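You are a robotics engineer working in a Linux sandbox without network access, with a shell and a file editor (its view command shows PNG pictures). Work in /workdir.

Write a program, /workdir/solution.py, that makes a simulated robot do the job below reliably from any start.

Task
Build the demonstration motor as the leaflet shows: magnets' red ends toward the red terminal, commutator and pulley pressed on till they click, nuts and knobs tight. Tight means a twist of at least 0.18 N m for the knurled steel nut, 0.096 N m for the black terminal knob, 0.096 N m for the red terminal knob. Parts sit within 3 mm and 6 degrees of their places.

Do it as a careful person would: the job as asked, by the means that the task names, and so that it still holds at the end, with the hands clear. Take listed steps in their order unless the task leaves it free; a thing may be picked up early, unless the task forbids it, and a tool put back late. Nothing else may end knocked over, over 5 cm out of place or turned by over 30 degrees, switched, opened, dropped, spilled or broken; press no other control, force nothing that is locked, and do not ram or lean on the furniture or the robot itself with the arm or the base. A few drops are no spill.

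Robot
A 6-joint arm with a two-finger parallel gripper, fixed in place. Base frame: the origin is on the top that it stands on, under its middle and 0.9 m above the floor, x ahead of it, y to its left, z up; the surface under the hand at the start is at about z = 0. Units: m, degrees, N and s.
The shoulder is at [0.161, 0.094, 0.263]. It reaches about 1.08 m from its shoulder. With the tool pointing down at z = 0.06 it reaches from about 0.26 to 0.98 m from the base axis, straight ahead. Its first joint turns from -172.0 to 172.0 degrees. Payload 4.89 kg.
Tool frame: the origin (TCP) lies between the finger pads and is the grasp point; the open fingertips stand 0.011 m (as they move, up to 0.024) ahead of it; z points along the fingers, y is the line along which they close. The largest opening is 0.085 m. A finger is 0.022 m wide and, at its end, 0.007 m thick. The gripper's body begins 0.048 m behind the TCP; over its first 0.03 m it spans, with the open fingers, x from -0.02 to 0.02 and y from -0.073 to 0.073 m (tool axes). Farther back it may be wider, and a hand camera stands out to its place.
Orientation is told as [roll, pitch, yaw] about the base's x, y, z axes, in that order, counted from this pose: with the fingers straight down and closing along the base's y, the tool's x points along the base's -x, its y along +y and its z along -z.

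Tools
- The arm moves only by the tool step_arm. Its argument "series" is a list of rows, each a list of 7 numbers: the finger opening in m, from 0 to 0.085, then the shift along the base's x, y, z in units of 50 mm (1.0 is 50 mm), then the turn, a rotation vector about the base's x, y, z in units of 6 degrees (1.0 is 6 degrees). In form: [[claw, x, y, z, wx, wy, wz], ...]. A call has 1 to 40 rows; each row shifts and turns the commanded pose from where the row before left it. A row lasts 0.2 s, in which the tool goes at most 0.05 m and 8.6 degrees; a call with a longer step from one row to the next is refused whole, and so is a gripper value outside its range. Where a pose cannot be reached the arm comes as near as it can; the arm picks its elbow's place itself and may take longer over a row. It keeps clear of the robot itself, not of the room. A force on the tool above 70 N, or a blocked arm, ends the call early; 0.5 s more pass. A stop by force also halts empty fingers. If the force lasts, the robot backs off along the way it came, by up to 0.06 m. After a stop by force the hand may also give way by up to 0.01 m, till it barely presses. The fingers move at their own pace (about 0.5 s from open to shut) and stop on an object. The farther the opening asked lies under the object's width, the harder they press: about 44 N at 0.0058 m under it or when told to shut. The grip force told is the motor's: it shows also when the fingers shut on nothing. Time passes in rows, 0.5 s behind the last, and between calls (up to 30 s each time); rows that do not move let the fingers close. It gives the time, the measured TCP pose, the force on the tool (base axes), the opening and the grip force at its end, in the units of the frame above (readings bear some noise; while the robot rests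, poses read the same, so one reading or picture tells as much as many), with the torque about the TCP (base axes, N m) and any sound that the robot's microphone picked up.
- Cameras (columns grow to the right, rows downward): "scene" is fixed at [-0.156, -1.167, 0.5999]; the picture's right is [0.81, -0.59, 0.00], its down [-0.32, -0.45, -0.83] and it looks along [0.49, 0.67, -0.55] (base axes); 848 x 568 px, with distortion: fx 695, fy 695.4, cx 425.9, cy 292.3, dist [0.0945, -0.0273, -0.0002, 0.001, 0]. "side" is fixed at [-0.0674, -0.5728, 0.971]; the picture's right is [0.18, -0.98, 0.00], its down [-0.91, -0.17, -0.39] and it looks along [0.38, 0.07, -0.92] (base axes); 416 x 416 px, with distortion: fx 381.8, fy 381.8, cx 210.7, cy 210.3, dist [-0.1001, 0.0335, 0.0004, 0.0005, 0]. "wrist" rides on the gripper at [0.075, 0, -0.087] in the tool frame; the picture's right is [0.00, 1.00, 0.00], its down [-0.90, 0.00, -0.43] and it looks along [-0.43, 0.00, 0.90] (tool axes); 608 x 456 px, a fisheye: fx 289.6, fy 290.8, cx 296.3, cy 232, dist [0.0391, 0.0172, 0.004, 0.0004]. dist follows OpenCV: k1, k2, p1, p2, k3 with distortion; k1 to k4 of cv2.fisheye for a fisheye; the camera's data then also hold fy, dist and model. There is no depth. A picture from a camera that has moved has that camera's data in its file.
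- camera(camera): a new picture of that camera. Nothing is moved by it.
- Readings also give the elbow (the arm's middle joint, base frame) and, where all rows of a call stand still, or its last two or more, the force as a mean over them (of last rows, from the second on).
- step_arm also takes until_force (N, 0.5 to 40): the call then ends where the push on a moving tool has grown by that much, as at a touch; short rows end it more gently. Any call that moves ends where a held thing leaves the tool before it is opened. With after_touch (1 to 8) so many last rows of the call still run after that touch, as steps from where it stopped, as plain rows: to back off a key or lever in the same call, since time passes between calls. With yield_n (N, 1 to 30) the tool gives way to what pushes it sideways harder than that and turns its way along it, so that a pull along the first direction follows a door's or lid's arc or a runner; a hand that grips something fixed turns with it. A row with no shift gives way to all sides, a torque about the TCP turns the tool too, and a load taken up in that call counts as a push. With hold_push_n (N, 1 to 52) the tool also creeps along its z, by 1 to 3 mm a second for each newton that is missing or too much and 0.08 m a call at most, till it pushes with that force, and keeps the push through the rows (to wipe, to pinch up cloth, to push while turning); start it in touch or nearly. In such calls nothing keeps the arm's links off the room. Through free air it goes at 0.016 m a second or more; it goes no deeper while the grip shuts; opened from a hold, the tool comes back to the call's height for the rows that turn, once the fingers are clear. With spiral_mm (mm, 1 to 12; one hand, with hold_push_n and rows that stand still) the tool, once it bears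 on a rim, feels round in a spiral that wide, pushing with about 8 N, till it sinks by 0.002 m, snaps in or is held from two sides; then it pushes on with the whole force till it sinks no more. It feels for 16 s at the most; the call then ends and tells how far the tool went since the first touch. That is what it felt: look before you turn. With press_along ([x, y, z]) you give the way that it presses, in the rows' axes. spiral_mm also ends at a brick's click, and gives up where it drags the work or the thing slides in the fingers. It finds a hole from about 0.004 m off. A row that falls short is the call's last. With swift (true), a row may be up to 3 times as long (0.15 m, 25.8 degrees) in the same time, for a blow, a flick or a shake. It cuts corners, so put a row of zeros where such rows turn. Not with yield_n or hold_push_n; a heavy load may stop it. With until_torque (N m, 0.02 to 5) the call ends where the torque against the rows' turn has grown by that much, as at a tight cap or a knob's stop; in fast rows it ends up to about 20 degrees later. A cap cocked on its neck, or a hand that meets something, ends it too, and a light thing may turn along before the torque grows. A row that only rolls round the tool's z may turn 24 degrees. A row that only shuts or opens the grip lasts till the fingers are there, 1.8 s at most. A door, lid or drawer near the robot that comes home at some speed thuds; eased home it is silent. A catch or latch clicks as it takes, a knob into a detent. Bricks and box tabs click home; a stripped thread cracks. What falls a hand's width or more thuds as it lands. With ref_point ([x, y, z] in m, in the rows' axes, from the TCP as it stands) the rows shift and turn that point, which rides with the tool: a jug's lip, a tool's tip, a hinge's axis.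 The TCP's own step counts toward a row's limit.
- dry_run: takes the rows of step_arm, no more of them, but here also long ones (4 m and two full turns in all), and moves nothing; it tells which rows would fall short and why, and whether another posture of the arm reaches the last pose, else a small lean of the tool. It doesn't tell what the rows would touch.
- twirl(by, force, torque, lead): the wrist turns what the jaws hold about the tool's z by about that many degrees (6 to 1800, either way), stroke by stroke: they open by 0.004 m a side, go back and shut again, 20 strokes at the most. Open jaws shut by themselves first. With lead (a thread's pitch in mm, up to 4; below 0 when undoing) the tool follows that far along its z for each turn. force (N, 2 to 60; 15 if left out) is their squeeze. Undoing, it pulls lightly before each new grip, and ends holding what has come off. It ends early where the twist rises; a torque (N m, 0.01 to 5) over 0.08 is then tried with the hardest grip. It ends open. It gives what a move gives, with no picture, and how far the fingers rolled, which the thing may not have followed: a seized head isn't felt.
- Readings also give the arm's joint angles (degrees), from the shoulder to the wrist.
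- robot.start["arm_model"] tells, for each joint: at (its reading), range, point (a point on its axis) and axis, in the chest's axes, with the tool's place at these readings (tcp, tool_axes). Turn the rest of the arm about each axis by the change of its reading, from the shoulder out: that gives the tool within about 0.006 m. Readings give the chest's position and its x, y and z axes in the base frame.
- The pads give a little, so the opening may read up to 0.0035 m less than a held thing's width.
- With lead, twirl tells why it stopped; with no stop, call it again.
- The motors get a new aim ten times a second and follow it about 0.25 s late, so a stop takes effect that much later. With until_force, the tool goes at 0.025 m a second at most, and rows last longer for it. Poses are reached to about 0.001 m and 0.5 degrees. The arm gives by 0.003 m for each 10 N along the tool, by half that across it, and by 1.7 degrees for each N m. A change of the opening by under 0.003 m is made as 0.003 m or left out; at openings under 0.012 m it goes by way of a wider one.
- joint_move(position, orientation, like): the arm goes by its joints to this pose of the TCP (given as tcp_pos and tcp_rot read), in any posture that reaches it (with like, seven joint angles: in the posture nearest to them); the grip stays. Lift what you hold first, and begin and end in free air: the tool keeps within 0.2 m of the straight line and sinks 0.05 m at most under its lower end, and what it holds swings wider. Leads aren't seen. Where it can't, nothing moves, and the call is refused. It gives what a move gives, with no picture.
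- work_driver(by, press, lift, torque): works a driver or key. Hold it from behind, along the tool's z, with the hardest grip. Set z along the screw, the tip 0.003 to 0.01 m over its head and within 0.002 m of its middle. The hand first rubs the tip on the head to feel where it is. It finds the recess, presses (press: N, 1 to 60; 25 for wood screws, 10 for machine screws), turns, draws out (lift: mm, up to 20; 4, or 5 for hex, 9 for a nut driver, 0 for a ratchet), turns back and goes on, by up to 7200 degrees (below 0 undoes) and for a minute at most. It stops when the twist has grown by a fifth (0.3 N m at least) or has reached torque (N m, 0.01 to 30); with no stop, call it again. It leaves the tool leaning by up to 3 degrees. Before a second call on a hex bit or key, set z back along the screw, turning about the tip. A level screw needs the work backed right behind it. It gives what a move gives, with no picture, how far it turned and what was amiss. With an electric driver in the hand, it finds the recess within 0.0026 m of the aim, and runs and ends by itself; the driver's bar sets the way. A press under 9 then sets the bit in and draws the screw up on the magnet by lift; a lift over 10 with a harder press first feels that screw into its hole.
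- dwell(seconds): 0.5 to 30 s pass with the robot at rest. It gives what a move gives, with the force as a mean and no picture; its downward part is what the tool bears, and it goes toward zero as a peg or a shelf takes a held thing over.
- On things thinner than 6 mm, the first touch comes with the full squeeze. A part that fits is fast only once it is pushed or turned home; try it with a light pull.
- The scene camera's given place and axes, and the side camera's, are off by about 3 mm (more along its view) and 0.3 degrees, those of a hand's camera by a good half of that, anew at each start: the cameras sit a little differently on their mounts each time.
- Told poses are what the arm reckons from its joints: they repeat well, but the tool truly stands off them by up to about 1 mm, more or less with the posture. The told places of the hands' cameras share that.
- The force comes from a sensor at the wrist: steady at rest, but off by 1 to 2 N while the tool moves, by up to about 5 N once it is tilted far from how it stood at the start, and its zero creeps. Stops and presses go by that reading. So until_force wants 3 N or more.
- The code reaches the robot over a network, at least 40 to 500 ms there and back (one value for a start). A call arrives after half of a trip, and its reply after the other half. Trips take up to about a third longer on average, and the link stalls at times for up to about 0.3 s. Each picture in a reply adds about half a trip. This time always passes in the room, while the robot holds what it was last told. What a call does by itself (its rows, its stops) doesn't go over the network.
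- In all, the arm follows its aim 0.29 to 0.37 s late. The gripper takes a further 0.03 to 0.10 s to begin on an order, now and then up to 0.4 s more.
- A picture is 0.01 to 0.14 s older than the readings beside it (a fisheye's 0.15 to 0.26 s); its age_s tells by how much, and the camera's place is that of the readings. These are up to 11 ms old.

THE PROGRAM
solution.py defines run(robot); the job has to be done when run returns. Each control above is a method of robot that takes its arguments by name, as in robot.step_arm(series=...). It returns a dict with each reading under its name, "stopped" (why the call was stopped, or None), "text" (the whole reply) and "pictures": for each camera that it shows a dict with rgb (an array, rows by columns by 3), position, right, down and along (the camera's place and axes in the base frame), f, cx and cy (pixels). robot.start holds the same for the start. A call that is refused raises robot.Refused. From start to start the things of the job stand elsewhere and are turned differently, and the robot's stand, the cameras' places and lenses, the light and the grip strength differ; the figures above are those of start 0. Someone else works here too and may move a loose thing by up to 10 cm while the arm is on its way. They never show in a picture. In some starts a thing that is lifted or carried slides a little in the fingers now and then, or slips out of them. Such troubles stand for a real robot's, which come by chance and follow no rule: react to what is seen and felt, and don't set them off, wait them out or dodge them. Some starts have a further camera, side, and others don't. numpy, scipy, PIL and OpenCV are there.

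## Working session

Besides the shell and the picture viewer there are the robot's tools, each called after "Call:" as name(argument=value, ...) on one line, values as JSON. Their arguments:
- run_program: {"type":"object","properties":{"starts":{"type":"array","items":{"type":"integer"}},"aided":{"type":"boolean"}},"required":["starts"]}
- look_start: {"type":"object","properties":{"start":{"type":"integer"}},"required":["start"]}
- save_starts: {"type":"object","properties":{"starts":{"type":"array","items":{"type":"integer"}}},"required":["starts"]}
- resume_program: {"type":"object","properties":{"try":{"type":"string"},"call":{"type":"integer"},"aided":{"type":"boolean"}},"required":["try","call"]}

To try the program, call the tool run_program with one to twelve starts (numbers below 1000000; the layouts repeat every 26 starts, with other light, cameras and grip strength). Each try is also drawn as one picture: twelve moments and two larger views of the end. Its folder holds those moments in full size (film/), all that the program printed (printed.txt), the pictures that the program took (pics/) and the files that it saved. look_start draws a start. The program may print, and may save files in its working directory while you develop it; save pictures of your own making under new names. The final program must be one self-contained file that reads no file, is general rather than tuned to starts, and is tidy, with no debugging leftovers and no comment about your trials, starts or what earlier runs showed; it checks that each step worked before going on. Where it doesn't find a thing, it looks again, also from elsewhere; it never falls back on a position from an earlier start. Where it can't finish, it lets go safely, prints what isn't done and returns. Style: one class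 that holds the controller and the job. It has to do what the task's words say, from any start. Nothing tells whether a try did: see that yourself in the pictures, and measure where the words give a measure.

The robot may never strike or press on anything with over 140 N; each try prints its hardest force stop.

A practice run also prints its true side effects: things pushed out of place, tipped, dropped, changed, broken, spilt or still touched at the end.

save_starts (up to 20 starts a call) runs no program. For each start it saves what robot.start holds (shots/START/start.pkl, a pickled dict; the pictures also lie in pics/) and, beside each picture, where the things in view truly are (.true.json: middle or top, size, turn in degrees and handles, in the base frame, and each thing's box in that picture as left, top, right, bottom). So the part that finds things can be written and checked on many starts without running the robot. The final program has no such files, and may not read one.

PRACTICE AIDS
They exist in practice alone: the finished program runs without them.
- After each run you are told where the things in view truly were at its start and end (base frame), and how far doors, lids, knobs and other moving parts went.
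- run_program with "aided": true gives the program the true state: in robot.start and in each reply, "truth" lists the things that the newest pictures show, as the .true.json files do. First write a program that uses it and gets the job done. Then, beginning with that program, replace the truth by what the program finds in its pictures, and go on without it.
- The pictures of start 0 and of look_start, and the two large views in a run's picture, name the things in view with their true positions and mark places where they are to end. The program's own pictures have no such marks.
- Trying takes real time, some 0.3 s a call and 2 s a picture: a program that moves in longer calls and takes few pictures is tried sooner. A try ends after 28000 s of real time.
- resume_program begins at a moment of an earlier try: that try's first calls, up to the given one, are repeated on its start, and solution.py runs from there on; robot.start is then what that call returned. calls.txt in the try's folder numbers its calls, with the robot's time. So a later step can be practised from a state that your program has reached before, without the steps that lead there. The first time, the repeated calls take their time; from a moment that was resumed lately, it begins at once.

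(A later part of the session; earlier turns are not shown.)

```bash
cd /workdir; cat dev/p1_geom.py; cat dev/p2_models.py
```

```text
MM = 0.001
UP = np.array([0.0, 0.0, 1.0])


# ---------------------------------------------------------------- poses

def frame(place=(0, 0, 0), turn=(0, 0, 0)):
    """4 x 4 pose from a place and a rotation vector in degrees."""
    pose = np.eye(4)
    pose[:3, :3] = cv2.Rodrigues(np.radians(np.asarray(turn, float)))[0]
    pose[:3, 3] = place
    return pose


def flat(x=0.0, y=0.0, z=0.0, yaw=0.0):
    return frame((x, y, z), (0, 0, yaw))


def inverse(pose):
    return np.linalg.inv(pose)


def apply(pose, points):
    return np.asarray(points, float) @ pose[:3, :3].T + pose[:3, 3]


def shifted(pose, by):
    moved = pose.copy()
    moved[..., :3, 3] += by
    return moved


def turned(pose, turn, about):
    """The pose turned by a rotation vector (degrees) about a point."""
    return frame(about, turn) @ frame(-np.asarray(about, float)) @ pose


def tipped(axis):
    """The least turn that brings z onto this axis."""
    return frame(turn=unit(np.cross(UP, axis) + [1e-9, 0, 0]) * np.degrees(np.arccos(np.clip(axis[2], -1, 1))))


def turn_between(a, b):
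    return Rotation.from_matrix(b[:3, :3] @ a[:3, :3].T).as_rotvec(degrees=True)


def yaw_of(pose):
    return np.degrees(np.arctan2(pose[1, 0], pose[0, 0]))


def tilt_of(pose):
    return np.degrees(np.arccos(np.clip(pose[2, 2], -1, 1)))


def wrapped(angle):
    return (angle + 180) % 360 - 180


def dot(a, b):
    return np.einsum("...i,...i", a, b)


def norm(v):
    return np.sqrt(dot(v, v))


def unit(v):
    return v / (norm(v)[..., None] + 1e-15)


def sphere(count):
    """Directions spread evenly over the sphere."""
    k = np.arange(count) + 0.5
    z = 1 - 2 * k / count
    a = k * np.pi * (3 - np.sqrt(5))
    return np.c_[np.sqrt(1 - z * z) * np.cos(a), np.sqrt(1 - z * z) * np.sin(a), z]


# ---------------------------------------------------------------- shapes (drawn in mm)

Prism = namedtuple("Prism", "outline low high paint pose")


def prism(outline, low, high, paint, at=(0, 0, 0), turn=(0, 0, 0)):
    return Prism(np.asarray(outline, float) * MM, low * MM, high * MM, paint, frame(np.asarray(at) * MM, turn))


def rod(diameter, low, high, paint, sides=24, **where):
    a = np.arange(sides) * 2 * np.pi / sides
    return prism(np.c_[np.cos(a), np.sin(a)] * diameter / 2, low, high, paint, **where)


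def block(length, width, low, high, paint, **where):
    corners = np.array([[1, 1], [-1, 1], [-1, -1], [1, -1]]) * [length / 2, width / 2]
    return prism(corners, low, high, paint, **where)


def spot(diameter, height, paint, facing=1, **where):
    """A round mark on a face that looks up (or down)."""
    low, high = sorted((height - 0.5 * facing, height + 0.1 * facing))
    return rod(diameter, low, high, paint, sides=16, **where)


def fence(length, width, wall, low, high, paint, at=(0, 0, 0), yaw=0.0):
    """Four walls round a pocket of this inner size."""
    place = flat(*at, yaw)
    walls = []
    for side in (1, -1):
        walls.append(block(wall, width + 2 * wall, low, high, paint, turn=(0, 0, yaw),
                           at=apply(place, (side * (length + wall) / 2, 0, 0))))
        walls.append(block(length + wall, wall, low, high - 0.05, paint, turn=(0, 0, yaw),
                           at=apply(place, (0, side * (width + wall) / 2, 0))))
    return walls


class Solid:
    """Convex pieces, each given by its bounding planes."""

    def __init__(self, hulls):
        self.hulls = hulls
        self.planes = np.vstack(hulls)
        self.first_plane = np.cumsum([0] + [len(hull) for hull in hulls[:-1]])

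    def piece_distances(self, points):
        return np.maximum.reduceat(points @ self.planes[:, :3].T + self.planes[:, 3], self.first_plane, axis=1)

    def distance(self, points):
        """Lower bound of each point's distance from the body; negative inside."""
        return self.piece_distances(points).min(1)

    def hides(self, points, eye, owner=None):
        """Which of the points the body hides from the eye; a point's own piece doesn't count."""
        if not len(points):
            return np.zeros(0, bool)
        height = points @ self.planes[:, :3].T + self.planes[:, 3] + 0.3 * MM
        climb = (eye - points) @ self.planes[:, :3].T
        crossing = -height / np.where(np.abs(climb) < 1e-9, 1e-9, climb)
        falling = climb <= -1e-9
        enter = np.maximum.reduceat(np.where(falling, crossing, 0.0), self.first_plane, axis=1)
        leave = np.minimum.reduceat(np.where(falling, 1.0, crossing), self.first_plane, axis=1)
        through = np.maximum(enter, 0) < np.minimum(leave, 1)
        if owner is not None:
            through[np.arange(len(points)), owner] = False
        return through.any(1)


class Shape(Solid):
    """A rigid body made of prisms, with samples of its edges and of its painted faces."""

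    def __init__(self, prisms, step=1.5):
        super().__init__([self.bounding_planes(p) for p in prisms])
        self.prisms = prisms
        self.corners = [apply(p.pose, [(*xy, z) for xy in p.outline for z in (p.low, p.high)]) for p in prisms]
        self.centres = np.array([corners.mean(0) for corners in self.corners])
        self.radii = np.array([norm(corners - corners.mean(0)).max() for corners in self.corners])
        self.edges = self.outer([self.edge_samples(p, step * MM) for p in prisms])
        self.faces = self.outer([self.face_samples(p, step * MM) for p in prisms])
        self.few_edges, self.few_faces = self.some(self.edges, 150), self.some(self.faces, 200)
        self.points = np.vstack(self.corners)
        self.probes = np.vstack([self.points, self.few_faces["point"]])
        self.low, self.high = self.points.min(0), self.points.max(0)
        self.middle = (self.low + self.high) / 2
        self.radius = norm(self.points - self.middle).max()

    @staticmethod
    def bounding_planes(p):
        hull = ConvexHull(p.outline).equations
        normals = np.vstack([np.c_[hull[:, :2], np.zeros(len(hull))], UP, -UP]) @ p.pose[:3, :3].T
        return np.c_[normals, np.r_[hull[:, 2], -p.high, p.low] - normals @ p.pose[:3, 3]]

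    @staticmethod
    def spread(length, step):
        count = max(1, int(round(length / step)))
        return (np.arange(count) + 0.5) / count

    @classmethod
    def edge_samples(cls, p, step):
        corners = np.c_[p.outline, np.zeros(len(p.outline))]
        sides = np.roll(corners, -1, 0) - corners
        outward = unit(np.cross(sides, UP))
        rows = []
        for i, (corner, side) in enumerate(zip(corners, sides)):
            for start, run, left, right in ((corner + p.high * UP, side, outward[i], UP),
                                            (corner + p.low * UP, side, outward[i], -UP),
                                            (corner + p.low * UP, (p.high - p.low) * UP, outward[i - 1], outward[i])):
                t = cls.spread(norm(run), step)
                rows += [np.r_[start + k * run, run / len(t), left, right] for k in t]
        rows = np.array(rows)
        turn = p.pose[:3, :3].T
        return dict(point=apply(p.pose, rows[:, :3]), run=rows[:, 3:6] @ turn,
                    left=rows[:, 6:9] @ turn, right=rows[:, 9:] @ turn)

    @classmethod
    def face_samples(cls, p, step):
        corners = np.c_[p.outline, np.zeros(len(p.outline))]
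        points, areas = [], []
        heights = p.low + (p.high - p.low) * cls.spread(p.high - p.low, step)
        for corner, side in zip(corners, np.roll(corners, -1, 0) - corners):
            t = cls.spread(norm(side), step)
            points += [corner + k * side + z * UP for k in t for z in heights]
            count = len(t) * len(heights)
            areas += [np.cross(side, UP) * (p.high - p.low) / count] * count
        low, size = p.outline.min(0), np.ptp(p.outline, axis=0)
        contour = (p.outline / MM).astype(np.float32)
        grid = [low + size * (a, b) for a in cls.spread(size[0], step) for b in cls.spread(size[1], step)]
        grid = [g for g in grid if cv2.pointPolygonTest(contour, tuple(g / MM), False) > 0]
        for z, facing in ((p.high, 1), (p.low, -1)):
            points += [np.r_[g, z] for g in grid]
            areas += [facing * UP * cv2.contourArea(contour) * MM * MM / len(grid)] * len(grid)
        return dict(point=apply(p.pose, points), area=np.array(areas) @ p.pose[:3, :3].T, paint=np.full(len(points), p.paint))

    def outer(self, samples):
        """Joins the prisms' samples and drops those that lie inside another prism."""
        owner = np.concatenate([np.full(len(s["point"]), i) for i, s in enumerate(samples)])
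        joined = {key: np.concatenate([s[key] for s in samples]) for key in samples[0]}
        depth = self.piece_distances(joined["point"])
        depth[np.arange(len(owner)), owner] = 1
        keep = depth.min(1) > -0.02 * MM
        return {key: value[keep] for key, value in dict(joined, owner=owner).items()}

    @staticmethod
    def some(samples, count):
        picked = np.random.default_rng(0).permutation(len(samples["point"]))[:count]
        return {key: value[picked] for key, value in samples.items()}

    def drawn_edges(self, eye):
        """Indices of the edge samples that show as an outline or a crease from the eye."""
        e = self.edges
        sight = eye - e["point"]
        left, right = dot(sight, e["left"]) > 0, dot(sight, e["right"]) > 0
        sharp = dot(e["left"], e["right"]) < 0.85
        drawn = np.flatnonzero((left != right) | (sharp & left & right))
        return drawn[~self.hides(e["point"][drawn], eye, e["owner"][drawn])]

    def shown_faces(self, eye):
        """Indices of the face samples that show from the eye."""
        f = self.faces
        facing = np.flatnonzero(dot(eye - f["point"], f["area"]) > 0)
        return facing[~self.hides(f["point"][facing], eye, f["owner"][facing])]


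# ---------------------------------------------------------------- the kit and the bench (mm)

TABLE, WOOD, PAPER, GREEN, BRASS, YELLOW, COPPER, RED, BLUE, IRON, STEEL, WHITE, CREAM, DARK, ANY = range(15)

PLATE = 20.0
BRUSH_ANGLE = 50.0
BRUSH_PLACES = [side * 58 * np.array([np.cos(np.radians(BRUSH_ANGLE)), np.sin(np.radians(BRUSH_ANGLE))])
                for side in (1, -1)]


def base_prisms():
    """The base: x runs toward the red terminal, y away from the terminals."""
    prisms = [block(229, 135, 5, PLATE, GREEN), rod(26.2, PLATE - 1, PLATE + 6.2, GREEN), spot(20.8, PLATE + 6.2, GREEN)]
    for side, brush_place in zip((1, -1), BRUSH_PLACES):
        prisms += fence(17.6, 39.4, 2.2, PLATE - 1, PLATE + 6.2, GREEN, at=(side * 29, 0, 0))
        prisms += fence(56.6, 25.5, 2.2, PLATE - 1, PLATE + 22.2, GREEN, at=(side * 74, 0, 0))
        prisms += fence(19.4, 19.4, 2.2, PLATE - 1, PLATE + 10.2, GREEN, at=(*brush_place, 0), yaw=BRUSH_ANGLE)
        prisms += [block(57.7, 26.7, PLATE - 1, PLATE + 18, GREEN, at=(side * 74, 0, 0)),
                   rod(5.6, PLATE - 1, PLATE + 101.5, STEEL, sides=12, at=(0, side * 52, 0)),
                   rod(13.4, PLATE - 1, PLATE + 7.8, BRASS, at=(side * 96, -48, 0)),
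                   rod(4, PLATE, PLATE + 19.7, BRASS, sides=12, at=(side * 96, -48, 0)),
                   block(14, 14, PLATE - 1, PLATE + 0.1, RED if side > 0 else DARK, at=(side * 76, -54, 0))]
    return prisms


def shoe_prisms():
    hollow = [(-8 + 4 * (1 - (y / 13) ** 2), y) for y in np.linspace(13, -13, 7)]
    return [prism([(8, -18), (8, 18), (-8, 18)] + hollow + [(-8, -18)], 0, 46, IRON)]


ALONG_X, ALONG_Y, ALONG_Z = np.eye(3)
HALF_TURNS = {"x": (180, 0, 0), "y": (0, 180, 0), "z": (0, 0, 180)}


class Kind:
    """A sort of thing. Its frame has the origin in the middle of its underside and z up as it is meant to stand.

    paints: those that give it away in a picture.
    same: the half turns that leave it looking the same; "round" for any turn about z.
    pinches: (width, point between the fingers, line along which they close; None for any line round z).
    """

    def __init__(self, name, prisms, paints, same=(), pinches=(), count=1, step=1.5):
        self.name, self.paints, self.count = name, paints, count
        self.shape = Shape(prisms, step)
        self.pinches = [(width * MM, np.array(point) * MM, line) for width, point, line in pinches]
        self.round = "round" in same
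        half_turns = {axis: turned(np.eye(4), turn, self.shape.middle) for axis, turn in HALF_TURNS.items()}
        self.flips = [np.eye(4)] + [half_turns[axis] for axis in same if axis in half_turns]
        self.lookalikes = [np.eye(4)]
        for flip in half_turns.values():
            if all(self.angle_between(flip, other) > 90 for other in self.lookalikes):
                self.lookalikes.append(flip)
        faces = self.shape.faces
        painted = np.isin(faces["paint"], paints)
        self.heart = np.average(faces["point"][painted], 0, norm(faces["area"][painted]))
        self.girth = np.median(faces["point"][painted].std(0))

    @cached_property
    def weight(self):
        """Its centre of mass."""
        volumes = [cv2.contourArea((p.outline / MM).astype(np.float32)) * (p.high - p.low) for p in self.shape.prisms]
        return np.average(self.shape.centres, 0, volumes)

    def grounded(self, pose):
        return shifted(pose, -UP * apply(pose, self.shape.points)[:, 2].min())

    def leanings(self, rest, angle):
        """The poses, tipped by this angle from a rest, from which it sinks back into that rest."""
        paths = [[self.grounded(frame(turn=axis * angle * share) @ rest) for share in (1.25, 1, 0.6, 0.3, 0)]
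                 for axis in (ALONG_X, -ALONG_X, ALONG_Y, -ALONG_Y)]
        return [path[1] for path in paths if (np.diff([apply(pose, self.weight)[2] for pose in path]) < 0).all()]

    @cached_property
    def rests(self):
        """The poses in which it can lie on a level top, each with its middle over the origin; upright first."""
        weight, faces = self.weight, ConvexHull(self.shape.points).equations
        feet = weight - (faces[:, :3] @ weight + faces[:, 3])[:, None] * faces[:, :3]
        stable = faces[(feet @ faces[:, :3].T + faces[:, 3]).max(1) < 0.005 * MM]
        ups = [UP]
        for up in -stable[np.argsort(stable[:, 2]), :3]:
            up = np.array([norm(up[:2]), 0, up[2]]) if self.round else up
            alike = [flip[:3, :3] @ up for flip in self.flips]
            if all(abs(a[2] - b[2]) > 0.1 if self.round else a @ b < 0.97 for a in alike for b in ups):
                ups.append(up)
        return [self.grounded(inverse(tipped(up)) @ frame(-self.shape.middle)) for up in ups]

    def tilt(self, pose):
        return min(tilt_of(pose @ flip) for flip in self.flips)

    def angle_between(self, a, b):
        """The least turn, in degrees, that makes the thing at one pose look as at the other."""
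        turns = [a[:3, :3].T @ b[:3, :3] @ flip[:3, :3] for flip in self.flips]
        return np.degrees(np.arccos(np.clip(max(t[2, 2] if self.round else (t.trace() - 1) / 2 for t in turns), -1, 1)))


def knob_kind(name, paint):
    return Kind(name, [rod(20, 0, 17, paint), spot(6, 0, DARK, facing=-1)], [paint], ["round"],
                [(20, (0, 0, 11), None), (17, (0, 0, 8.5), ALONG_Z)])


BASE = Kind("base", base_prisms(), [GREEN], step=3)
LEAFLET = Kind("leaflet", [block(424, 3, 0, 297, PAPER, at=(0, 1.5, 0), turn=(-29, 0, 0))], [PAPER], count=2, step=8)
PLAIN_TRAY = Kind("tray", [block(131, 279, 0, 9, WOOD), rod(16, 8, 25, WOOD, at=(36, 106, 0)),
                           spot(8, 25, DARK, at=(36, 106, 0))], [WOOD], step=4)
PEGS = np.array([(x, 115.5, 0) for x in (-33, 33)])
FITTED_TRAY = Kind("tray with holders",
                   [block(131, 279, 0, 9, WOOD), rod(20, 8, 17, WOOD, at=(-37.6, -55, 0)), spot(13, 17, DARK, at=(-37.6, -55, 0))]
                   + [wall for y in (7.5, 62.5) for wall in fence(19, 19, 2, 8, 19, WOOD, at=(-37.8, y, 0))]
                   + [block(32, 8, 8, 18, WOOD, at=(38, y, 0)) for y in (-28, 28)]
                   + [rod(5, 8, 29, WOOD, sides=12, at=peg) for peg in PEGS], [WOOD], step=4)
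RACK = Kind("rack", [block(96, 248, 0, 18, WOOD)]
            + [block(36 if x * y > 1000 else 18, 36, 17, 42, ANY, at=(x, y, 0)) for x in (-25, 25) for y in (-93, -31, 31, 93)],
            [WOOD], step=4)
PEDESTAL = Kind("pedestal", [block(290, 365, 0, 104, DARK, at=(25, -38, 0))], [DARK], step=30)

CUP = Kind("bearing cup", [rod(17.7, 0, 20, BRASS), spot(8, 20, BRASS)], [BRASS], ["round"],
           [(17.7, (0, 0, 14), None), (20, (0, 0, 10), ALONG_Z)])
SHOE = Kind("pole shoe", shoe_prisms(), [IRON], ["x"],
            [(36, (0, 0, z), ALONG_Y) for z in (34, 23, 12)] + [(16, (0, 0, z), ALONG_X) for z in (34, 12)]
            + [(46, (0, 0, 23), ALONG_Z)], count=2)
MAGNET = Kind("bar magnet", [block(27.5, 21.8, 0, 16, paint, at=(x, 0, 0)) for x, paint in ((13.75, RED), (-13.75, BLUE))],
              [RED, BLUE], ["x"],
              [(22, (x, 0, 11), ALONG_Y) for x in (0, -12, 12)] + [(55, (0, 0, 8), ALONG_X), (16, (0, 0, 8), ALONG_Z)], count=2)
ROTOR = Kind("rotor", [rod(6, 0, 118, STEEL, sides=12), rod(40.4, 24.5, 40, COPPER), rod(32.2, 20.5, 44.5, COPPER),
                       rod(12, 40, 47.5, WHITE)], [COPPER], ["round"],
             [(6, (0, 0, z), None) for z in (104, 80, 60)] + [(40.4, (0, 0, 32), None)])
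COMMUTATOR = Kind("commutator", [rod(22, 0, 16, COPPER), spot(18.6, 16, WHITE), spot(8.6, 16.1, DARK), spot(8, 0, DARK, facing=-1)],
                  [COPPER, WHITE], ["round"], [(21.6, (0, 0, 10), None), (16, (0, 0, 8), ALONG_Z)])
BRUSH = Kind("brush holder", [block(15, 15.6, 0, 67, DARK), block(38.8, 5.8, 56.5, 62, BRASS, at=(-19.4, 0, 0)),
                              block(7.6, 4.6, 57, 62, IRON, at=(-41.7, 0, 0)), rod(7, 66, 69, BRASS, sides=12)], [DARK], [],
             [(15.8, (0, 0, z), ALONG_Y) for z in (56, 36)] + [(15.8, (0, 0, 30), ALONG_X)]
             + [(15.8, (0, 0, 10), line) for line in (ALONG_Y, ALONG_X)] + [(69, (0, 0, 34.5), ALONG_Z), (5.8, (-28, 0, 59), ALONG_Y)],
             count=2)
PILLAR = Kind("pillar", [rod(16.1, 0, 78, CREAM), spot(7.5, 78, DARK), spot(7.5, 0, DARK, facing=-1)], [CREAM], ["round", "x"],
              [(15.7, (0, 0, z), None) for z in (66, 39, 12)], count=2)
BRIDGE = Kind("bridge", [block(24, 128, 0, 8, STEEL)]
              + [spot(size, z, DARK, facing=1 if z else -1, at=(0, y, 0))
                 for size, y in ((12.5, 0), (7, 52), (7, -52)) for z in (8, 0)], [STEEL], ["x", "y", "z"],
              [(24, (0, y, 5), ALONG_X) for y in (0, -20, 20)] + [(8, (0, 20, 4), ALONG_Z)])
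BUSH = Kind("flanged bush", [rod(19.8, 7, 18, BRASS), rod(12, 0, 7.5, BRASS), spot(7.6, 18, BRASS), spot(6.5, 0, BRASS, facing=-1)],
            [BRASS], ["round"], [(19.7, (0, 0, 14), None), (18, (0, 0, 9), ALONG_Z)])
NUT = Kind("knurled nut", [rod(26, 4, 13.5, STEEL), rod(14, 0, 4.5, STEEL), spot(7.2, 13.5, DARK), spot(7.2, 0, DARK, facing=-1)],
           [STEEL, IRON], ["round"], [(25.3, (0, 0, 9), None), (13.5, (0, 0, 6.7), ALONG_Z)], count=2)
PULLEY = Kind("pulley", [rod(35.2, 16.6, 20, YELLOW), rod(35.2, 10.2, 13.6, YELLOW), rod(33, 11, 19, DARK), rod(17.5, 0, 11, DARK)],
              [YELLOW], ["round"], [(35.5, (0, 0, 15), None), (20, (0, 0, 10), ALONG_Z)])
RED_KNOB = knob_kind("red knob", RED)
BLACK_KNOB = knob_kind("black knob", DARK)
PARTS = [BRIDGE, MAGNET, ROTOR, BRUSH, PILLAR, SHOE, PULLEY, NUT, COMMUTATOR, RED_KNOB, BLACK_KNOB, BUSH, CUP]


class Thing:
    """A thing of some kind, or a bare shape, at a pose in the robot's frame."""

    def __init__(self, what, pose):
        self.kind, self.shape = (what, what.shape) if isinstance(what, Kind) else (None, what)
        self.pose, self.doubtful, self.score = pose, False, 1.0

    @property
    def middle(self):
        return apply(self.pose, self.shape.middle)

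    def depth_of(self, points):
        """How far inside the thing each point lies; negative outside."""
        return -self.shape.distance(apply(inverse(self.pose), points))


# ---------------------------------------------------------------- the hand

HAND_DOWN = np.diag([-1.0, 1.0, -1.0, 1.0])
CAMERA = frame((0.0751, 0, -0.0868), (0, -25.48, 0)) @ flat(yaw=90)
FULLY_OPEN = 0.085


def tip_reach(opening):
    """How far the fingertips stand ahead of the TCP at this opening."""
    return np.sqrt(0.0571 ** 2 - (opening / 2 - 0.0049) ** 2) - 0.0325


@lru_cache(maxsize=None)
def hand_shape(opening_mm, whole=True):
    """The fingers in the tool frame; if whole, with the camera and the last link of the arm."""
    inner, tip = opening_mm / 2, tip_reach(opening_mm * MM) / MM
    wide, back = 60 + 0.12 * opening_mm, -66 - 0.15 * opening_mm
    finger = [([(inner, tip), (inner, tip - 38), (inner + 7, tip - 38), (inner + 7, tip)], 11),
              ([(inner + 6, tip - 4), (inner + 6, tip - 44), (inner + 13.5, tip - 44), (inner + 13.5, tip - 4)], 9),
              ([(inner + 2, tip - 36), (inner + 2, tip - 50), (inner + 32, tip - 50), (inner + 32, tip - 42),
                (inner + 13.5, tip - 35)], 14),
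              ([(inner + 2, tip - 40), (5, -80), (20, -86), (inner + 14, tip - 40)], 20),
              ([(inner + 20, tip - 45), (25, -90), (wide, back - 18), (wide + 2, back), (inner + 33, tip - 45)], 14)]
    prisms = [prism((np.array(outline) * [side, 1])[::side], -half, half, DARK, turn=[120 / 3 ** 0.5] * 3)
              for outline, half in finger for side in (1, -1)]
    prisms.append(block(40, 50, -80, -50, DARK))
    if whole:
        prisms += [rod(77, -160, -80, DARK), rod(88, -295, -159, DARK), block(21, 34, -118, -82, DARK, at=(-45.5, 0, 0)),
                   block(36, 32, -114, -78, DARK, at=(79, 0, 0)), block(30, 20, -128, -98, DARK, at=(50, 0, 0))]
    return Shape(prisms, step=5)
```

```bash
cd /workdir; cat dev/p4_arm.py; cat dev/doc.py dev/hdr.py dev/mk.sh
```

```text
# ---------------------------------------------------------------- the arm

def thinned(points, cell):
    return points[np.unique(np.floor(points / cell).astype(int), axis=0, return_index=True)[1]]


@lru_cache(maxsize=None)
def hand_probes(opening_mm):
    """Points on the fingers and, fewer, on the rest of the hand."""
    shape = hand_shape(opening_mm)
    points = np.vstack([shape.edges["point"], shape.faces["point"]])
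    fingers = points[:, 2] > -0.04
    return thinned(points[fingers], 4 * MM), thinned(points[~fingers], 11 * MM)


class Posture:
    """The arm with its elbow up, for one tool pose or many. Its leeway, roughly in m, is negative past a limit."""

    SHOULDER = np.array([0.06, 0.0, 0.263])
    UPPER, FORE, SIDE, LINK, TOOL = 0.425, 0.392, 0.134, 0.1, 0.242
    MAST = np.array([-0.1, -0.18])
    MAST_GAPS = np.array([0.117, 0.1, 0.086, 0.088, 0.104, 0.09, 0.15])

    def __init__(self, tool):
        x, z = tool[..., :3, 0], tool[..., :3, 2]
        wrist = tool[..., :3, 3] - self.TOOL * z - self.SHOULDER
        radius = np.maximum(norm(wrist[..., :2]), self.SIDE)
        swing = np.arctan2(wrist[..., 1], wrist[..., 0]) - np.arcsin(self.SIDE / radius)
        ahead = np.stack([np.cos(swing), np.sin(swing), 0 * swing], -1)
        left = np.cross(UP, ahead)
        link = unit(np.cross(z, left))
        end = wrist - self.LINK * link - self.SIDE * left
        span = norm(end)
        cosine = (span ** 2 + self.UPPER ** 2 - self.FORE ** 2) / (2 * span * self.UPPER)
        lift = np.arctan2(dot(end, ahead), end[..., 2]) - np.arccos(np.clip(cosine, -1, 1))
        elbow = self.UPPER * (np.sin(lift)[..., None] * ahead + np.cos(lift)[..., None] * UP)
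        self.swing = np.degrees(swing)
        self.roll = np.degrees(np.arctan2(dot(np.cross(x, link), z), -dot(x, link)))
        forearm = [end + k * (elbow - end) for k in np.linspace(0, 1, 6)]
        gaps = norm((np.stack(forearm + [elbow + self.SIDE * left], -2) + self.SHOULDER)[..., :2] - self.MAST)
        self.leeway = np.min([self.UPPER + self.FORE - 0.003 - span, span - 0.17, radius - 0.23, (gaps - self.MAST_GAPS).min(-1),
                              0.002 * (170 - np.abs(self.roll)), 0.2 * (0.9 - np.abs(dot(z, left)))], 0)
        self.links = np.stack(forearm[:3] + [end + k * left for k in (0.07, self.SIDE)]
                              + [wrist - self.LINK * link / 2], -2) + self.SHOULDER


def lean_of(tools):
    return np.degrees(np.arccos(np.clip(-tools[..., 2, 2], -1, 1)))


def upright_tools(tips, opening):
    """Poses of the hand pointing down with its fingertips at a point, 5 degrees apart, in the order of the wrist's roll."""
    tools = np.array([flat(*tips + UP * tip_reach(opening), yaw) @ HAND_DOWN for yaw in range(0, 360, 5)])
    return tools[np.argsort(Posture(tools).roll)]


def polar(tool):
    """A tool pose as bearing, radius and height about the arm's column, and as heading and lean against that bearing."""
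    offset = tool[:3, 3] - Posture.SHOULDER * [1, 1, 0]
    bearing = np.degrees(np.arctan2(offset[1], offset[0]))
    local = flat(yaw=-bearing) @ tool
    return np.r_[bearing, norm(offset[:2]), offset[2], yaw_of(inverse(tipped(-local[:3, 2])) @ local @ HAND_DOWN), -local[:2, 2]]


def from_polar(bearing, radius, height, heading, *lean):
    tip = tipped(np.r_[lean, np.sqrt(1 - dot(lean, lean))])
    return flat(*Posture.SHOULDER[:2], height, bearing) @ flat(radius) @ tip @ flat(yaw=heading) @ HAND_DOWN


def arc(start, goal, detour, pace):
    """Tool poses, a row apart, that swing from start to goal. A detour lists stations on the way, each as its
    share of the way, its bearing against the direct way, its radius and its height."""
    first, last = polar(start), polar(goal)
    unwound = first[3] - np.diff(Posture(np.array([start, goal])).roll)[0]
    last[3] = unwound + wrapped(last[3] - unwound)
    stations = [first] + [first + share * (last - first) for share, *_ in detour] + [last]
    for station, (_, aside, radius, height) in zip(stations[1:], detour):
        station[:3] = station[0] + aside, radius, height
    poses = [start]
    for a, b in zip(stations, stations[1:]):
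        way = b - a
        length = norm(np.r_[np.radians(way[0]) * max(a[1], b[1]), way[1:3]])
        count = int(max(length, np.hypot(way[0] + way[3], 75 * norm(way[4:])) / 200) / pace) + 1
        poses += [from_polar(*(a + way * (k + 1) / count)) for k in range(count)]
    return np.array(poses)


def detours(start, goal, count):
    """No detour, then some at random, the shorter ones first."""
    dice = np.random.default_rng(0)
    ends = polar(start)[1:3], polar(goal)[1:3]
    ways = [[(share, dice.uniform(-15, 15), dice.uniform(0.4, 0.95), dice.uniform(0.08, 0.3)) for share in shares]
            for shares in ((0.5,), (0,), (1,), (0, 0.5), (0.5, 1), (0, 1)) for _ in range(count // 6)]

    def length(way):
        stations = [(0, *ends[0]), *((aside / 80, radius, height) for _, aside, radius, height in way), (0, *ends[1])]
        return norm(np.diff(stations, axis=0)).sum()

    return [[]] + sorted(ways, key=length)


# ---------------------------------------------------------------- free space

class Terrain:
    """The height of the things on the bench over a square round a point."""

    MARGINS = (1.5 * MM, 4 * MM, 8 * MM, 14 * MM)

    def __init__(self, things, centre, half=0.3, cell=MM):
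        self.cell, self.corner, self.size = cell, np.asarray(centre[:2]) - half, int(2 * half / cell)
        self.heights = np.zeros((self.size, self.size), np.float32)
        self.grown = {}
        for thing in things:
            for corners, hull in zip(thing.shape.corners, thing.shape.hulls):
                self.add(apply(thing.pose, corners), hull @ inverse(thing.pose))

    def add(self, corners, hull):
        cells = (corners[:, :2] - self.corner) / self.cell
        low, high = (np.clip(bound, 0, self.size).astype(int) for bound in (cells.min(0), cells.max(0) + 2))
        if (high <= low).any():
            return
        x, y = (self.corner[k] + self.cell * np.arange(low[k], high[k]) for k in (0, 1))
        top, bottom = np.full((len(x), len(y)), 1.0), np.full((len(x), len(y)), -1.0)
        for a, b, c, d in hull:
            level = -(a * x[:, None] + b * y + d - 0.4 * self.cell * np.hypot(a, b)) / (c if abs(c) > 1e-6 else 1e-6)
            top, bottom = (np.minimum(top, level), bottom) if c > -1e-6 else (top, np.maximum(bottom, level))
        patch = self.heights[low[0]:high[0], low[1]:high[1]]
        np.maximum(patch, np.where(top >= bottom, top, 0), out=patch, casting="unsafe")

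    def under(self, points, margin=0.0):
        """The greatest height within margin of each point; for a negative margin, the least."""
        reach = int(round(margin / self.cell))
        if reach not in self.grown:
            disc = cv2.getStructuringElement(cv2.MORPH_ELLIPSE, (2 * abs(reach) + 1,) * 2)
            self.grown[reach] = (cv2.dilate if reach > 0 else cv2.erode)(self.heights, disc)
        cells = np.clip((points[..., :2] - self.corner) / self.cell + 0.5, 0, self.size - 1).astype(int)
        return self.grown[reach][cells[..., 0], cells[..., 1]]

    def headroom(self, poses, points, margin):
        """For each pose, how far the lowest of the points that ride on it stays above the terrain."""
        placed = points @ poses[:, :3, :3].transpose(0, 2, 1) + poses[:, None, :3, 3]
        return (placed[..., 2] - self.under(placed, margin)).min(1)

    def clears(self, posture):
        """Whether the arm's wrist and forearm stay off the terrain."""
        return (posture.links[..., 2] - self.under(posture.links, 0.06)).min(-1) > 0.06

    def room(self, tools, openings, best=3):
        """For each tool pose: 0 where the hand would touch something, up to best where it has ample room."""
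        grade = np.zeros(len(tools), int)
        alive = np.arange(len(tools))
        for level in range(best):
            for which, above in enumerate((1.5 * MM, 3 * MM)):
                for opening in openings:
                    probes = hand_probes(round(opening / MM))[which]
                    alive = alive[self.headroom(tools[alive], probes, self.MARGINS[level + which]) > above]
            grade[alive] += 1
        return grade


Grasps = namedtuple("Grasps", "tool width family cost skew")
PAD_SPOTS = [(11, 0), (7, 0), (5, 0), (3, 0), (2, 5), (2, -5), (3, 9), (3, -9), (0, 0), (-1, 2), (-1, -2)]


def contact_patch(shape, width, point, line):
    """The points between two pads that close along a line where they would touch the shape."""
    across = np.eye(3)[np.abs(line) < 0.5]
    points = point + np.mgrid[-20:21, -20:21].reshape(2, -1).T @ across * MM
    gaps = np.maximum(*(shape.distance(points + side * line * (width / 2 + MM)) for side in (1, -1)))
    return points[np.abs(gaps - gaps[len(gaps) // 2]) < (0.3 if line[2] else 0.05) * MM]


@lru_cache(maxsize=None)
def grasps_of(kind):
    """Ways to take a part, as tool poses in its own frame. All of one family come to the same hold: they differ by
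    the part's roundness, or by a skew of the pads against flat faces, which the part follows as the fingers shut.
    PAD_SPOTS tells where on the pads the pinch lies: so many mm behind their tips and beside their middle."""
    rows = []
    spins = [flat(yaw=yaw) for yaw in (range(0, 360, 10) if kind.round else [0])]
    for number, (width, point, line) in enumerate(kind.pinches):
        hand, lines = hand_shape(round(width / MM) + 4), [ALONG_Y] if line is None else [line, -line]
        patch = contact_patch(kind.shape, width, point, lines[0])
        for y, pitch, (bite, aside) in product(lines, [0] if kind.round and line is not None else np.arange(0, 360, 7.5), PAD_SPOTS):
            z = frame(turn=y * pitch)[:3, :3] @ (ALONG_X if abs(y[2]) > 0.5 else -UP)
            tool = np.eye(4)
            tool[:3] = np.c_[np.cross(y, z), y, z, point + z * (bite * MM - tip_reach(width)) + np.cross(y, z) * aside * MM]
            touched = apply(inverse(tool), patch)
            touched = touched[(np.abs(touched[:, 0]) < 9.5 * MM) & (touched[:, 2] < tip_reach(width) - 1.5 * MM)]
            if len(touched) >= 3 and hand.distance(apply(inverse(tool), kind.shape.probes)).min() > MM:
                family, cost = len(rows), 0.7 * number + (8 / bite if bite > 2 else 5 - bite / 2) + max(36 / len(touched) - 4, 0)
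                rows += [(spin @ tool, width, family, cost, 0) for spin in spins]
                rows += [(turned(tool, tool[:3, 0] * skew, point), width, family, cost + 3 + 0.3 * abs(skew), skew)
                         for skew in ((-12, -6, 6, 12) if kind is BRIDGE and bite >= 3 else ())]
    return Grasps(*map(np.array, zip(*rows)))


def pushes(part, way, opening, side, on_top, dice):
    """Tool poses drawn at random, the better ones first, that have a fingertip behind a part, or just over its top,
    ready to move it one way. side: which finger does it; 0 for both, shut."""
    count = 50000 if on_top else 4000
    tools = np.tile(np.eye(4), (count, 1, 1))
    turns = Rotation.from_euler("zxz", dice.uniform(0, (360, 75, 360), (count, 3)), degrees=True)
    tools[:, :3, :3] = turns.as_matrix() @ HAND_DOWN[:3, :3]
    faces = side * (opening / 2 + np.array([0, 7 * MM])) if side else (-7 * MM, 7 * MM)
    corners = [(x, y, tip_reach(opening)) for x in (-11 * MM, 11 * MM) for y in faces] @ tools[:, :3, :3].transpose(0, 2, 1)
    lowest = corners[..., 2].min(1)
    lowness = np.exp((lowest[:, None] - corners[..., 2]) / (2 * MM))
    tips = (corners * lowness[..., None]).sum(1) / lowness.sum(1)[:, None]
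    centre, points = apply(part.pose, part.kind.weight), apply(part.pose, part.shape.probes)
    points = points[np.abs((points - centre) @ np.cross(UP, way)) < 12 * MM]
    bite, behind, aside = dice.uniform(*[(-4, 0, -4), (-3, 4, 4)] if on_top else [(3, -4, 0), (10, 12, 0)], (count, 3)).T * MM
    back = 0 if on_top else ((points - centre) @ way).min()
    tools[:, :3, 3] = centre + np.outer(back - behind, way) + np.outer(aside, np.cross(UP, way)) - tips
    tools[:, 2, 3] = points[:, 2].max() - bite - lowest
    return tools[np.argsort(lean_of(tools) / 25 - bite / (3 * MM) + (behind + np.abs(aside)) / (4 * MM))]
"""Builds the demonstration motor in the order of its leaflet.

The kit's parts are known by their shapes and paints. The hand's camera finds the base, the furniture and the parts;
each part is then taken by a hold that also has room at its place, by way of the clear bench if it has to be stood up
or gripped anew. It is let down by touch and looked at once more. Commutator and pulley are pressed till they click;
nuts and knobs are turned till the wrist feels well over the twist that is needed. Whatever slips, or is not where
it was, is looked for again.
"""

from collections import namedtuple
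from contextlib import suppress
from functools import cached_property, lru_cache
from itertools import islice, product, takewhile

import cv2
import numpy as np
from scipy.spatial import ConvexHull
from scipy.spatial.transform import Rotation

#!/bin/bash
cd /workdir/dev
if [ "$1" = final ]; then cat doc.py hdr.py p1_geom.py p2_models.py p3_vision.py p4_arm.py p4b_find.py p5_job.py > ../solution.py
else cat hdr.py p1_geom.py p2_models.py p3_vision.py p4_arm.py p4b_find.py p5_job.py p6_dev.py $1 > ../solution.py; fi
python3 -m py_compile ../solution.py && python3 -m pyflakes ../solution.py 2>/dev/null; wc -l ../solution.py
```

```bash
cd /workdir; cat dev/p3_vision.py
```

```text
# ---------------------------------------------------------------- pictures

TABLE_COLOUR = np.array([170.0, 152.0, 126.0])
SHADE_LOW, SHADE_STEP, SHADE_BINS = np.array([2.3, -0.9, -1.9]), np.array([0.15, 0.025, 0.025]), (26, 112, 120)

# For each paint, blobs of (share, three mean tones, their three spreads) once the picture is balanced.
PAINTS = {
    TABLE: [(0.90, 5.01, 0.11, -0.18, 0.16, 0.020, 0.025), (0.10, 4.67, 0.12, -0.20, 0.19, 0.022, 0.026)],
    WOOD: [(0.51, 4.87, 0.28, -0.42, 0.19, 0.023, 0.041), (0.49, 4.56, 0.31, -0.48, 0.23, 0.027, 0.038)],
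    PAPER: [(1.00, 4.98, 0.08, -0.10, 0.21, 0.018, 0.023)],
    GREEN: [(0.89, 4.14, -0.34, -0.18, 0.30, 0.056, 0.032), (0.11, 4.41, -0.16, -0.16, 0.27, 0.109, 0.046)],
    BRASS: [(0.73, 4.24, 0.34, -1.12, 0.20, 0.029, 0.146), (0.16, 3.77, 0.53, -1.32, 0.18, 0.088, 0.189),
            (0.11, 5.24, 0.14, -0.79, 0.17, 0.073, 0.245)],
    YELLOW: [(0.82, 4.60, 0.35, -1.42, 0.15, 0.021, 0.129), (0.18, 4.95, 0.28, -0.89, 0.12, 0.026, 0.077)],
    COPPER: [(0.54, 4.10, 0.76, -0.70, 0.25, 0.045, 0.067), (0.25, 4.15, 0.59, -0.51, 0.47, 0.101, 0.103),
             (0.21, 4.12, 0.35, -0.22, 0.28, 0.115, 0.093)],
    RED: [(0.45, 4.32, 1.13, -0.12, 0.18, 0.099, 0.044), (0.37, 4.88, 0.57, -0.06, 0.28, 0.254, 0.028),
          (0.17, 3.65, 1.04, -0.25, 0.19, 0.179, 0.095)],
    BLUE: [(0.81, 4.40, -0.26, 0.50, 0.34, 0.099, 0.081), (0.19, 5.10, -0.02, 0.14, 0.24, 0.035, 0.066)],
    IRON: [(0.62, 3.80, 0.10, -0.15, 0.33, 0.036, 0.046), (0.30, 4.44, 0.04, -0.00, 0.30, 0.028, 0.035),
           (0.08, 3.85, 0.27, -0.36, 0.17, 0.041, 0.078)],
    STEEL: [(0.50, 4.99, 0.08, -0.07, 0.16, 0.018, 0.020), (0.42, 5.32, 0.04, -0.03, 0.18, 0.022, 0.026),
            (0.08, 4.46, 0.21, -0.29, 0.18, 0.092, 0.122)],
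    WHITE: [(0.66, 5.32, 0.10, -0.17, 0.14, 0.023, 0.026), (0.34, 5.04, 0.13, -0.19, 0.19, 0.026, 0.024)],
    CREAM: [(0.60, 4.84, 0.14, -0.25, 0.19, 0.024, 0.032), (0.15, 4.53, 0.18, -0.30, 0.19, 0.027, 0.037),
            (0.25, 5.25, 0.105, -0.205, 0.10, 0.015, 0.020)],
    DARK: [(0.77, 3.49, 0.19, -0.20, 0.29, 0.066, 0.099), (0.23, 3.88, 0.06, -0.04, 0.33, 0.031, 0.039)],
}


def tones(rgb):
    """Brightness, and red and blue against green, all as logarithms."""
    logs = np.log(rgb + 10.0)
    return np.stack([logs.mean(-1), logs[..., 0] - logs[..., 1], logs[..., 2] - logs[..., 1]], -1)


@lru_cache(maxsize=None)
def paint_table():
    """For each paint and shade: from -1, surely another paint, to 1, surely this one."""
    shades = SHADE_LOW + SHADE_STEP * (np.indices(SHADE_BINS).reshape(3, -1).T + 0.5)
    density = np.full((ANY, len(shades)), 1e-3)
    for paint, blobs in PAINTS.items():
        for share, *blob in blobs:
            middle, spread = np.array(blob[:3]), np.array(blob[3:])
            offness = (((shades - middle) / spread) ** 2).sum(1)
            density[paint] += share / 15.75 / spread.prod() * (1 + offness / 10) ** -6.5
    common = np.full(ANY, 0.02)
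    common[[TABLE, WOOD, GREEN]] = 0.45, 0.2, 0.1
    odds = density / (common @ density + 0.01 - common[:, None] * density)
    return np.vstack([np.clip(np.log(odds) / 2.5, -1, 1), np.zeros(len(shades))]).astype(np.float32)


def looks_of(faces, pose):
    """The paints that faces show at a pose, or at many. Steel mirrors what is round it, unless it faces up."""
    return np.where((faces["paint"] == STEEL) & (pose[..., 2, :3] @ unit(faces["area"]).T < 0.7), ANY, faces["paint"])


class View:
    """A picture with its camera. With the fingers' opening it is one of the hand's camera, and tells the tool's pose."""

    def __init__(self, picture, opening=None):
        self.told = frame(picture["position"])
        self.told[:3, :3] = Rotation.from_matrix(np.array([picture[k] for k in ("right", "down", "along")]).T).as_matrix()
        self.tool, self.opening = self.told @ inverse(CAMERA), opening
        self.smooth = cv2.GaussianBlur(picture["rgb"].astype(np.float32), (0, 0), 0.6)
        self.focal = np.array([picture["f"], picture.get("fy", picture["f"])])
        self.centre = np.array([picture["cx"], picture["cy"]])
        self.lens = np.r_[picture.get("dist", []), np.zeros(5)]
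        self.fisheye = picture.get("model") == "fisheye"
        self.size = np.array(self.smooth.shape[1::-1])
        self.shade = None
        self.mount(np.zeros(6))
        self.lit = np.zeros(self.size[::-1], np.uint8)
        self.lit[3:-3, 3:-3] = 1
        if self.fisheye:
            self.lit *= norm(np.indices(self.size).T - self.centre) < 1.06 * self.focal[0]
        self.clear = self.lit.copy()
        if opening is not None:
            for piece in hand_shape(round(opening / MM), False).corners:
                outline = cv2.convexHull(self.project(apply(self.tool, piece)).astype(np.int32))
                cv2.fillConvexPoly(self.clear, outline, 0)
                cv2.polylines(self.clear, [outline], True, 0, 11)

    def mount(self, offset):
        """Sets how the camera sits off its told place: a shift and a turn (radians) in its own axes."""
        pose = self.told @ frame(offset[:3], np.degrees(offset[3:]))
        self.eye, self.axes = pose[:3, 3], pose[:3, :3]

    def project(self, points):
        seen = (points - self.eye) @ self.axes
        x, y, z, k = seen[..., 0], seen[..., 1], seen[..., 2], self.lens
        if self.fisheye:
            radius = np.sqrt(x * x + y * y) + 1e-12
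            angle = np.arctan2(radius, z)
            square = angle * angle
            scale = angle / radius * (1 + square * (k[0] + square * (k[1] + square * (k[2] + square * k[3]))))
            x, y = x * scale, y * scale
        else:
            x, y = (np.clip(v / np.maximum(z, 1e-6), -1.2, 1.2) for v in (x, y))
            square = x * x + y * y
            scale = 1 + square * (k[0] + square * (k[1] + square * k[4])) + 2 * (k[2] * y + k[3] * x)
            x, y = x * scale + k[3] * square, y * scale + k[2] * square
        return np.stack([x * self.focal[0] + self.centre[0], y * self.focal[1] + self.centre[1]], -1)

    def pixel(self, spots):
        """Index of the pixels at these spots; spots outside fall on the border, which is never clear."""
        column, row = (np.clip(spots[..., k] + 0.5, 0, self.size[k] - 1).astype(int) for k in (0, 1))
        return row, column

    def sees(self, points):
        return self.clear[self.pixel(self.project(points))] > 0

    def balance(self, table):
        """Sorts the pixels into shades, given the colour that the table has for this camera."""
        rgb = self.smooth * (TABLE_COLOUR / table).astype(np.float32)
        first = tones(rgb[::4, ::4]) - tones(TABLE_COLOUR)
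        bare = (norm(first[..., 1:]) < 0.05) & (self.clear[::4, ::4] > 0)
        if bare.mean() > 0.03:
            usual = np.percentile(first[bare, 0], 70)
            weight = bare * np.exp(3 * np.minimum(first[..., 0] - usual, 0))
            total, weight = (cv2.GaussianBlur(layer, (0, 0), 9) for layer in (weight * (first[..., 0] - usual), weight))
            light = cv2.resize(usual + total / (weight + 0.01), self.size, interpolation=cv2.INTER_LINEAR)
            rgb = rgb * np.exp(-light[..., None])
        bins = ((tones(rgb) - SHADE_LOW) / SHADE_STEP).astype(int)
        self.shade = np.ravel_multi_index(np.moveaxis(bins, -1, 0), SHADE_BINS, mode="clip").astype(np.int32)
        self.balanced = rgb

    def blockers(self, things, middle, radius):
        """The pieces of these things that may stand between the eye and a ball."""
        sight, hulls = middle - self.eye, []
        for thing in things:
            centres = apply(thing.pose, thing.shape.centres) - self.eye
            along = np.clip(centres @ sight / (sight @ sight), 0, 1)
            near = np.flatnonzero(norm(centres - along[:, None] * sight) < thing.shape.radii + radius)
            hulls += [thing.shape.hulls[k] @ inverse(thing.pose) for k in near]
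        return Solid(hulls) if hulls else None

    @cached_property
    def slopes(self):
        """Each pixel's structure tensor, on a scale where 1 is a plain edge."""
        dx, dy = (cv2.Sobel(self.smooth, -1, *order, scale=1 / 8) for order in ((1, 0), (0, 1)))
        plain = 7 + 0.1 * self.smooth.mean(-1, keepdims=True)
        return np.stack([dot(a, b) for a, b in ((dx, dx), (dx, dy), (dy, dy))], -1) / plain ** 2

    def edges_at(self, spots, normals):
        """How plain an edge with this normal lies at each spot (0 to 1)."""
        xx, xy, yy = np.moveaxis(self.slopes[self.pixel(spots)], -1, 0)
        x, y = np.moveaxis(normals, -1, 0)
        across = np.clip(xx * x * x + 2 * xy * x * y + yy * y * y, 0, xx + yy)
        return np.clip(np.sqrt(across) - np.sqrt(xx + yy - across), 0, 1)

    def edges_near(self, spots, normals, reach):
        """For each spot: how far along its normal the likeliest edge lies, and how plain it is (0 to 1)."""
        steps = np.arange(-reach - 1, reach + 1.01, 0.5)
        line = (spots[:, None] + steps[:, None] * normals[:, None]).astype(np.float32)
        profile = cv2.remap(self.smooth, line[..., 0], line[..., 1], cv2.INTER_CUBIC, borderMode=cv2.BORDER_REPLICATE)
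        slope = norm(profile[:, 2:] - profile[:, :-2])
        before, here, after, steps = slope[:, :-2], slope[:, 1:-1], slope[:, 2:], steps[2:-2]
        merit = ((here >= before) & (here > after)) * np.sqrt(here) * np.exp(-(steps / reach) ** 2)
        best = np.arange(len(spots)), merit.argmax(1)
        bend = np.minimum((before - 2 * here + after)[best], -1e-6)
        offset = steps[best[1]] + np.clip(0.25 * (before - after)[best] / bend, -0.25, 0.25)
        contrast = (here[best] - 2.5) / (5 + 0.1 * profile.mean((1, 2)))
        return offset, np.clip(contrast, 0, 1) * (merit[best] > 0)


class Sighting:
    """One thing in one picture, with whatever may hide it."""

    def __init__(self, thing, view, others=(), held=False):
        self.shape, self.view = thing.shape, view
        self.usable = view.lit if held else view.clear
        fingers = [Thing(hand_shape(round(view.opening / MM), False), view.tool)] if held else []
        self.blockers = view.blockers([*others, *fingers], thing.middle, thing.shape.radius + 5 * MM)

    def open_to_view(self, points):
        spots = self.view.project(points)
        seen = self.usable[self.view.pixel(spots)] > 0
        if self.blockers:
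            seen[seen] = ~self.blockers.hides(points[seen], self.view.eye)
        return seen, spots[seen]

    def share(self, pose):
        """How much of the thing nothing else hides."""
        return self.open_to_view(apply(pose, self.shape.few_faces["point"][:60]))[0].mean()

    def edges(self, pose, reach):
        """The visible edge samples: place, normal in the picture, length in pixels, offset found, plainness."""
        drawn = self.shape.drawn_edges(apply(inverse(pose), self.view.eye))
        points = apply(pose, self.shape.edges["point"][drawn])
        seen, spots = self.open_to_view(points)
        if not seen.any():
            return None
        points = points[seen]
        run = self.view.project(points + self.shape.edges["run"][drawn[seen]] @ pose[:3, :3].T) - spots
        normals = unit(run)[:, ::-1] * [1, -1]
        return points, normals, np.minimum(norm(run), 4), *self.view.edges_near(spots, normals, reach)

    def scan(self, pose, poses):
        """A quick measure, for many poses near one, of how plain the edges are where each would put them."""
        found = self.edges(pose, 2.0)
        if found is None:
            return np.zeros(len(poses))
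        points, normals, length = (values[::1 + len(values) // 200] for values in found[:3])
        moved = apply(inverse(pose), points) @ poses[:, :3, :3].transpose(0, 2, 1) + poses[:, None, :3, 3]
        return self.view.edges_at(self.view.project(moved), normals) @ length / length.sum()

    def snugness(self, pose):
        """The share of the visible edges that lie right on edges of the picture."""
        found = self.edges(pose, 2.0)
        if found is None:
            return 0.0
        _, _, length, offset, plain = found
        return length @ (plain * np.exp(-(offset / 0.6) ** 2)) / length.sum()

    def match(self, pose):
        """Sums over the visible edges (length, length borne out) and faces (area, area of the right paint)."""
        found = self.edges(pose, 2.0)
        if found is None:
            return np.zeros(4)
        _, _, length, offset, plain = found
        faces, eye = self.shape.faces, apply(inverse(pose), self.view.eye)
        shown, looks = self.shape.shown_faces(eye), looks_of(faces, pose)
        shown = shown[looks[shown] != ANY]
        seen, spots = self.open_to_view(apply(pose, faces["point"][shown]))
        shown = shown[seen]
        sight = eye - faces["point"][shown]
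        area = dot(sight, faces["area"][shown]) / norm(sight) ** 3 * self.view.focal.prod()
        paint = paint_table()[looks[shown], self.view.shade[self.view.pixel(spots)]]
        return np.array([length.sum(), length @ (plain * np.exp(-(offset / 1.2) ** 2)), area.sum(), area @ paint])


class Outline:
    """A shape's edges just as one picture shows them, to follow the thing closely in later pictures."""

    def __init__(self, sighting, pose):
        shape, eye = sighting.shape, apply(inverse(pose), sighting.view.eye)
        self.middle, self.radius = shape.middle, shape.radius
        drawn = shape.drawn_edges(eye)
        drawn = drawn[sighting.open_to_view(apply(pose, shape.edges["point"][drawn]))[0]]
        points, normals, _, offset, plain = sighting.edges(pose, 2.0)
        aside = unit(np.cross(shape.edges["point"][drawn] - eye, shape.edges["run"][drawn]))
        pixels = dot(sighting.view.project(points + MM * aside @ pose[:3, :3].T) - sighting.view.project(points), normals)
        keep = (plain > 0.3) & (np.abs(pixels) > 0.2)
        self.edges = dict(point=shape.edges["point"][drawn][keep] + MM * aside[keep] * (offset / pixels)[keep, None],
                          run=shape.edges["run"][drawn][keep])

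    def drawn_edges(self, eye):
        return np.arange(len(self.edges["point"]))


def likeness(sightings, pose):
    """How well the pictures bear out the edges (0 to 1) and the paint (-1 to 1) of a thing at this pose."""
    length, borne_out, area, painted = sum((s.match(pose) for s in sightings), np.zeros(4))
    return borne_out / (length + 10), painted / (area + 10)


def fit_edges(sightings, pose, spread, reaches, axes=np.eye(3), mount=None, hinge=None):
    """Moves the pose till the shape's edges lie on those in the pictures.

    spread: how far it may be off along (mm) and about (degrees) the given axes. reaches: how many pixels far each
    round looks. With mount, the camera's own offset is found too and written into it. The shape turns about its
    middle, or about its point hinge.
    """
    if not sightings:
        return pose
    hinge = sightings[0].shape.middle if hinge is None else hinge
    pivot, start = apply(pose, hinge), pose
    scale = np.r_[np.multiply(spread[:3], MM), np.radians(spread[3:]), np.repeat([2 * MM, 0.005], 3) * (mount is not None)]
    state = np.zeros(12)
    if mount is not None:
        state[6:] = mount / scale[6:]
    for reach in reaches:
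        rows, offsets, weights = [], [], []
        for sighting in sightings:
            found, view = sighting.edges(pose, reach), sighting.view
            if found is None:
                continue
            points, normals, length, offset, plain = found
            spots = view.project(points + np.vstack([np.zeros(3), 1e-5 * np.eye(3)])[:, None])
            slope = dot(spots[1:] - spots[0], normals).T / 1e-5
            rows.append(np.c_[slope @ axes, np.cross(points - apply(pose, hinge), slope) @ axes,
                              -slope @ view.axes, -np.cross(points - view.eye, slope) @ view.axes] * scale)
            offsets.append(offset)
            weights.append(length * plain / 3)
        if not rows:
            break
        rows, offsets, weights = np.vstack(rows), np.concatenate(offsets), np.concatenate(weights)
        step = np.zeros(12)
        for tolerance in (0.8 * reach, 0.5 * reach, 0.3 * reach, 0.3 * reach):
            trust = weights / (1 + ((offsets - rows @ step) / tolerance) ** 2)
            step = np.linalg.solve(rows.T @ (rows * trust[:, None]) + np.eye(12), rows.T @ (trust * offsets) - state)
        state += step
        change = state * scale
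        pose = shifted(turned(start, np.degrees(axes @ change[3:6]), pivot), axes @ change[:3])
        if mount is not None:
            mount[:] = change[6:]
            for sighting in sightings:
                sighting.view.mount(mount)
    return pose
```

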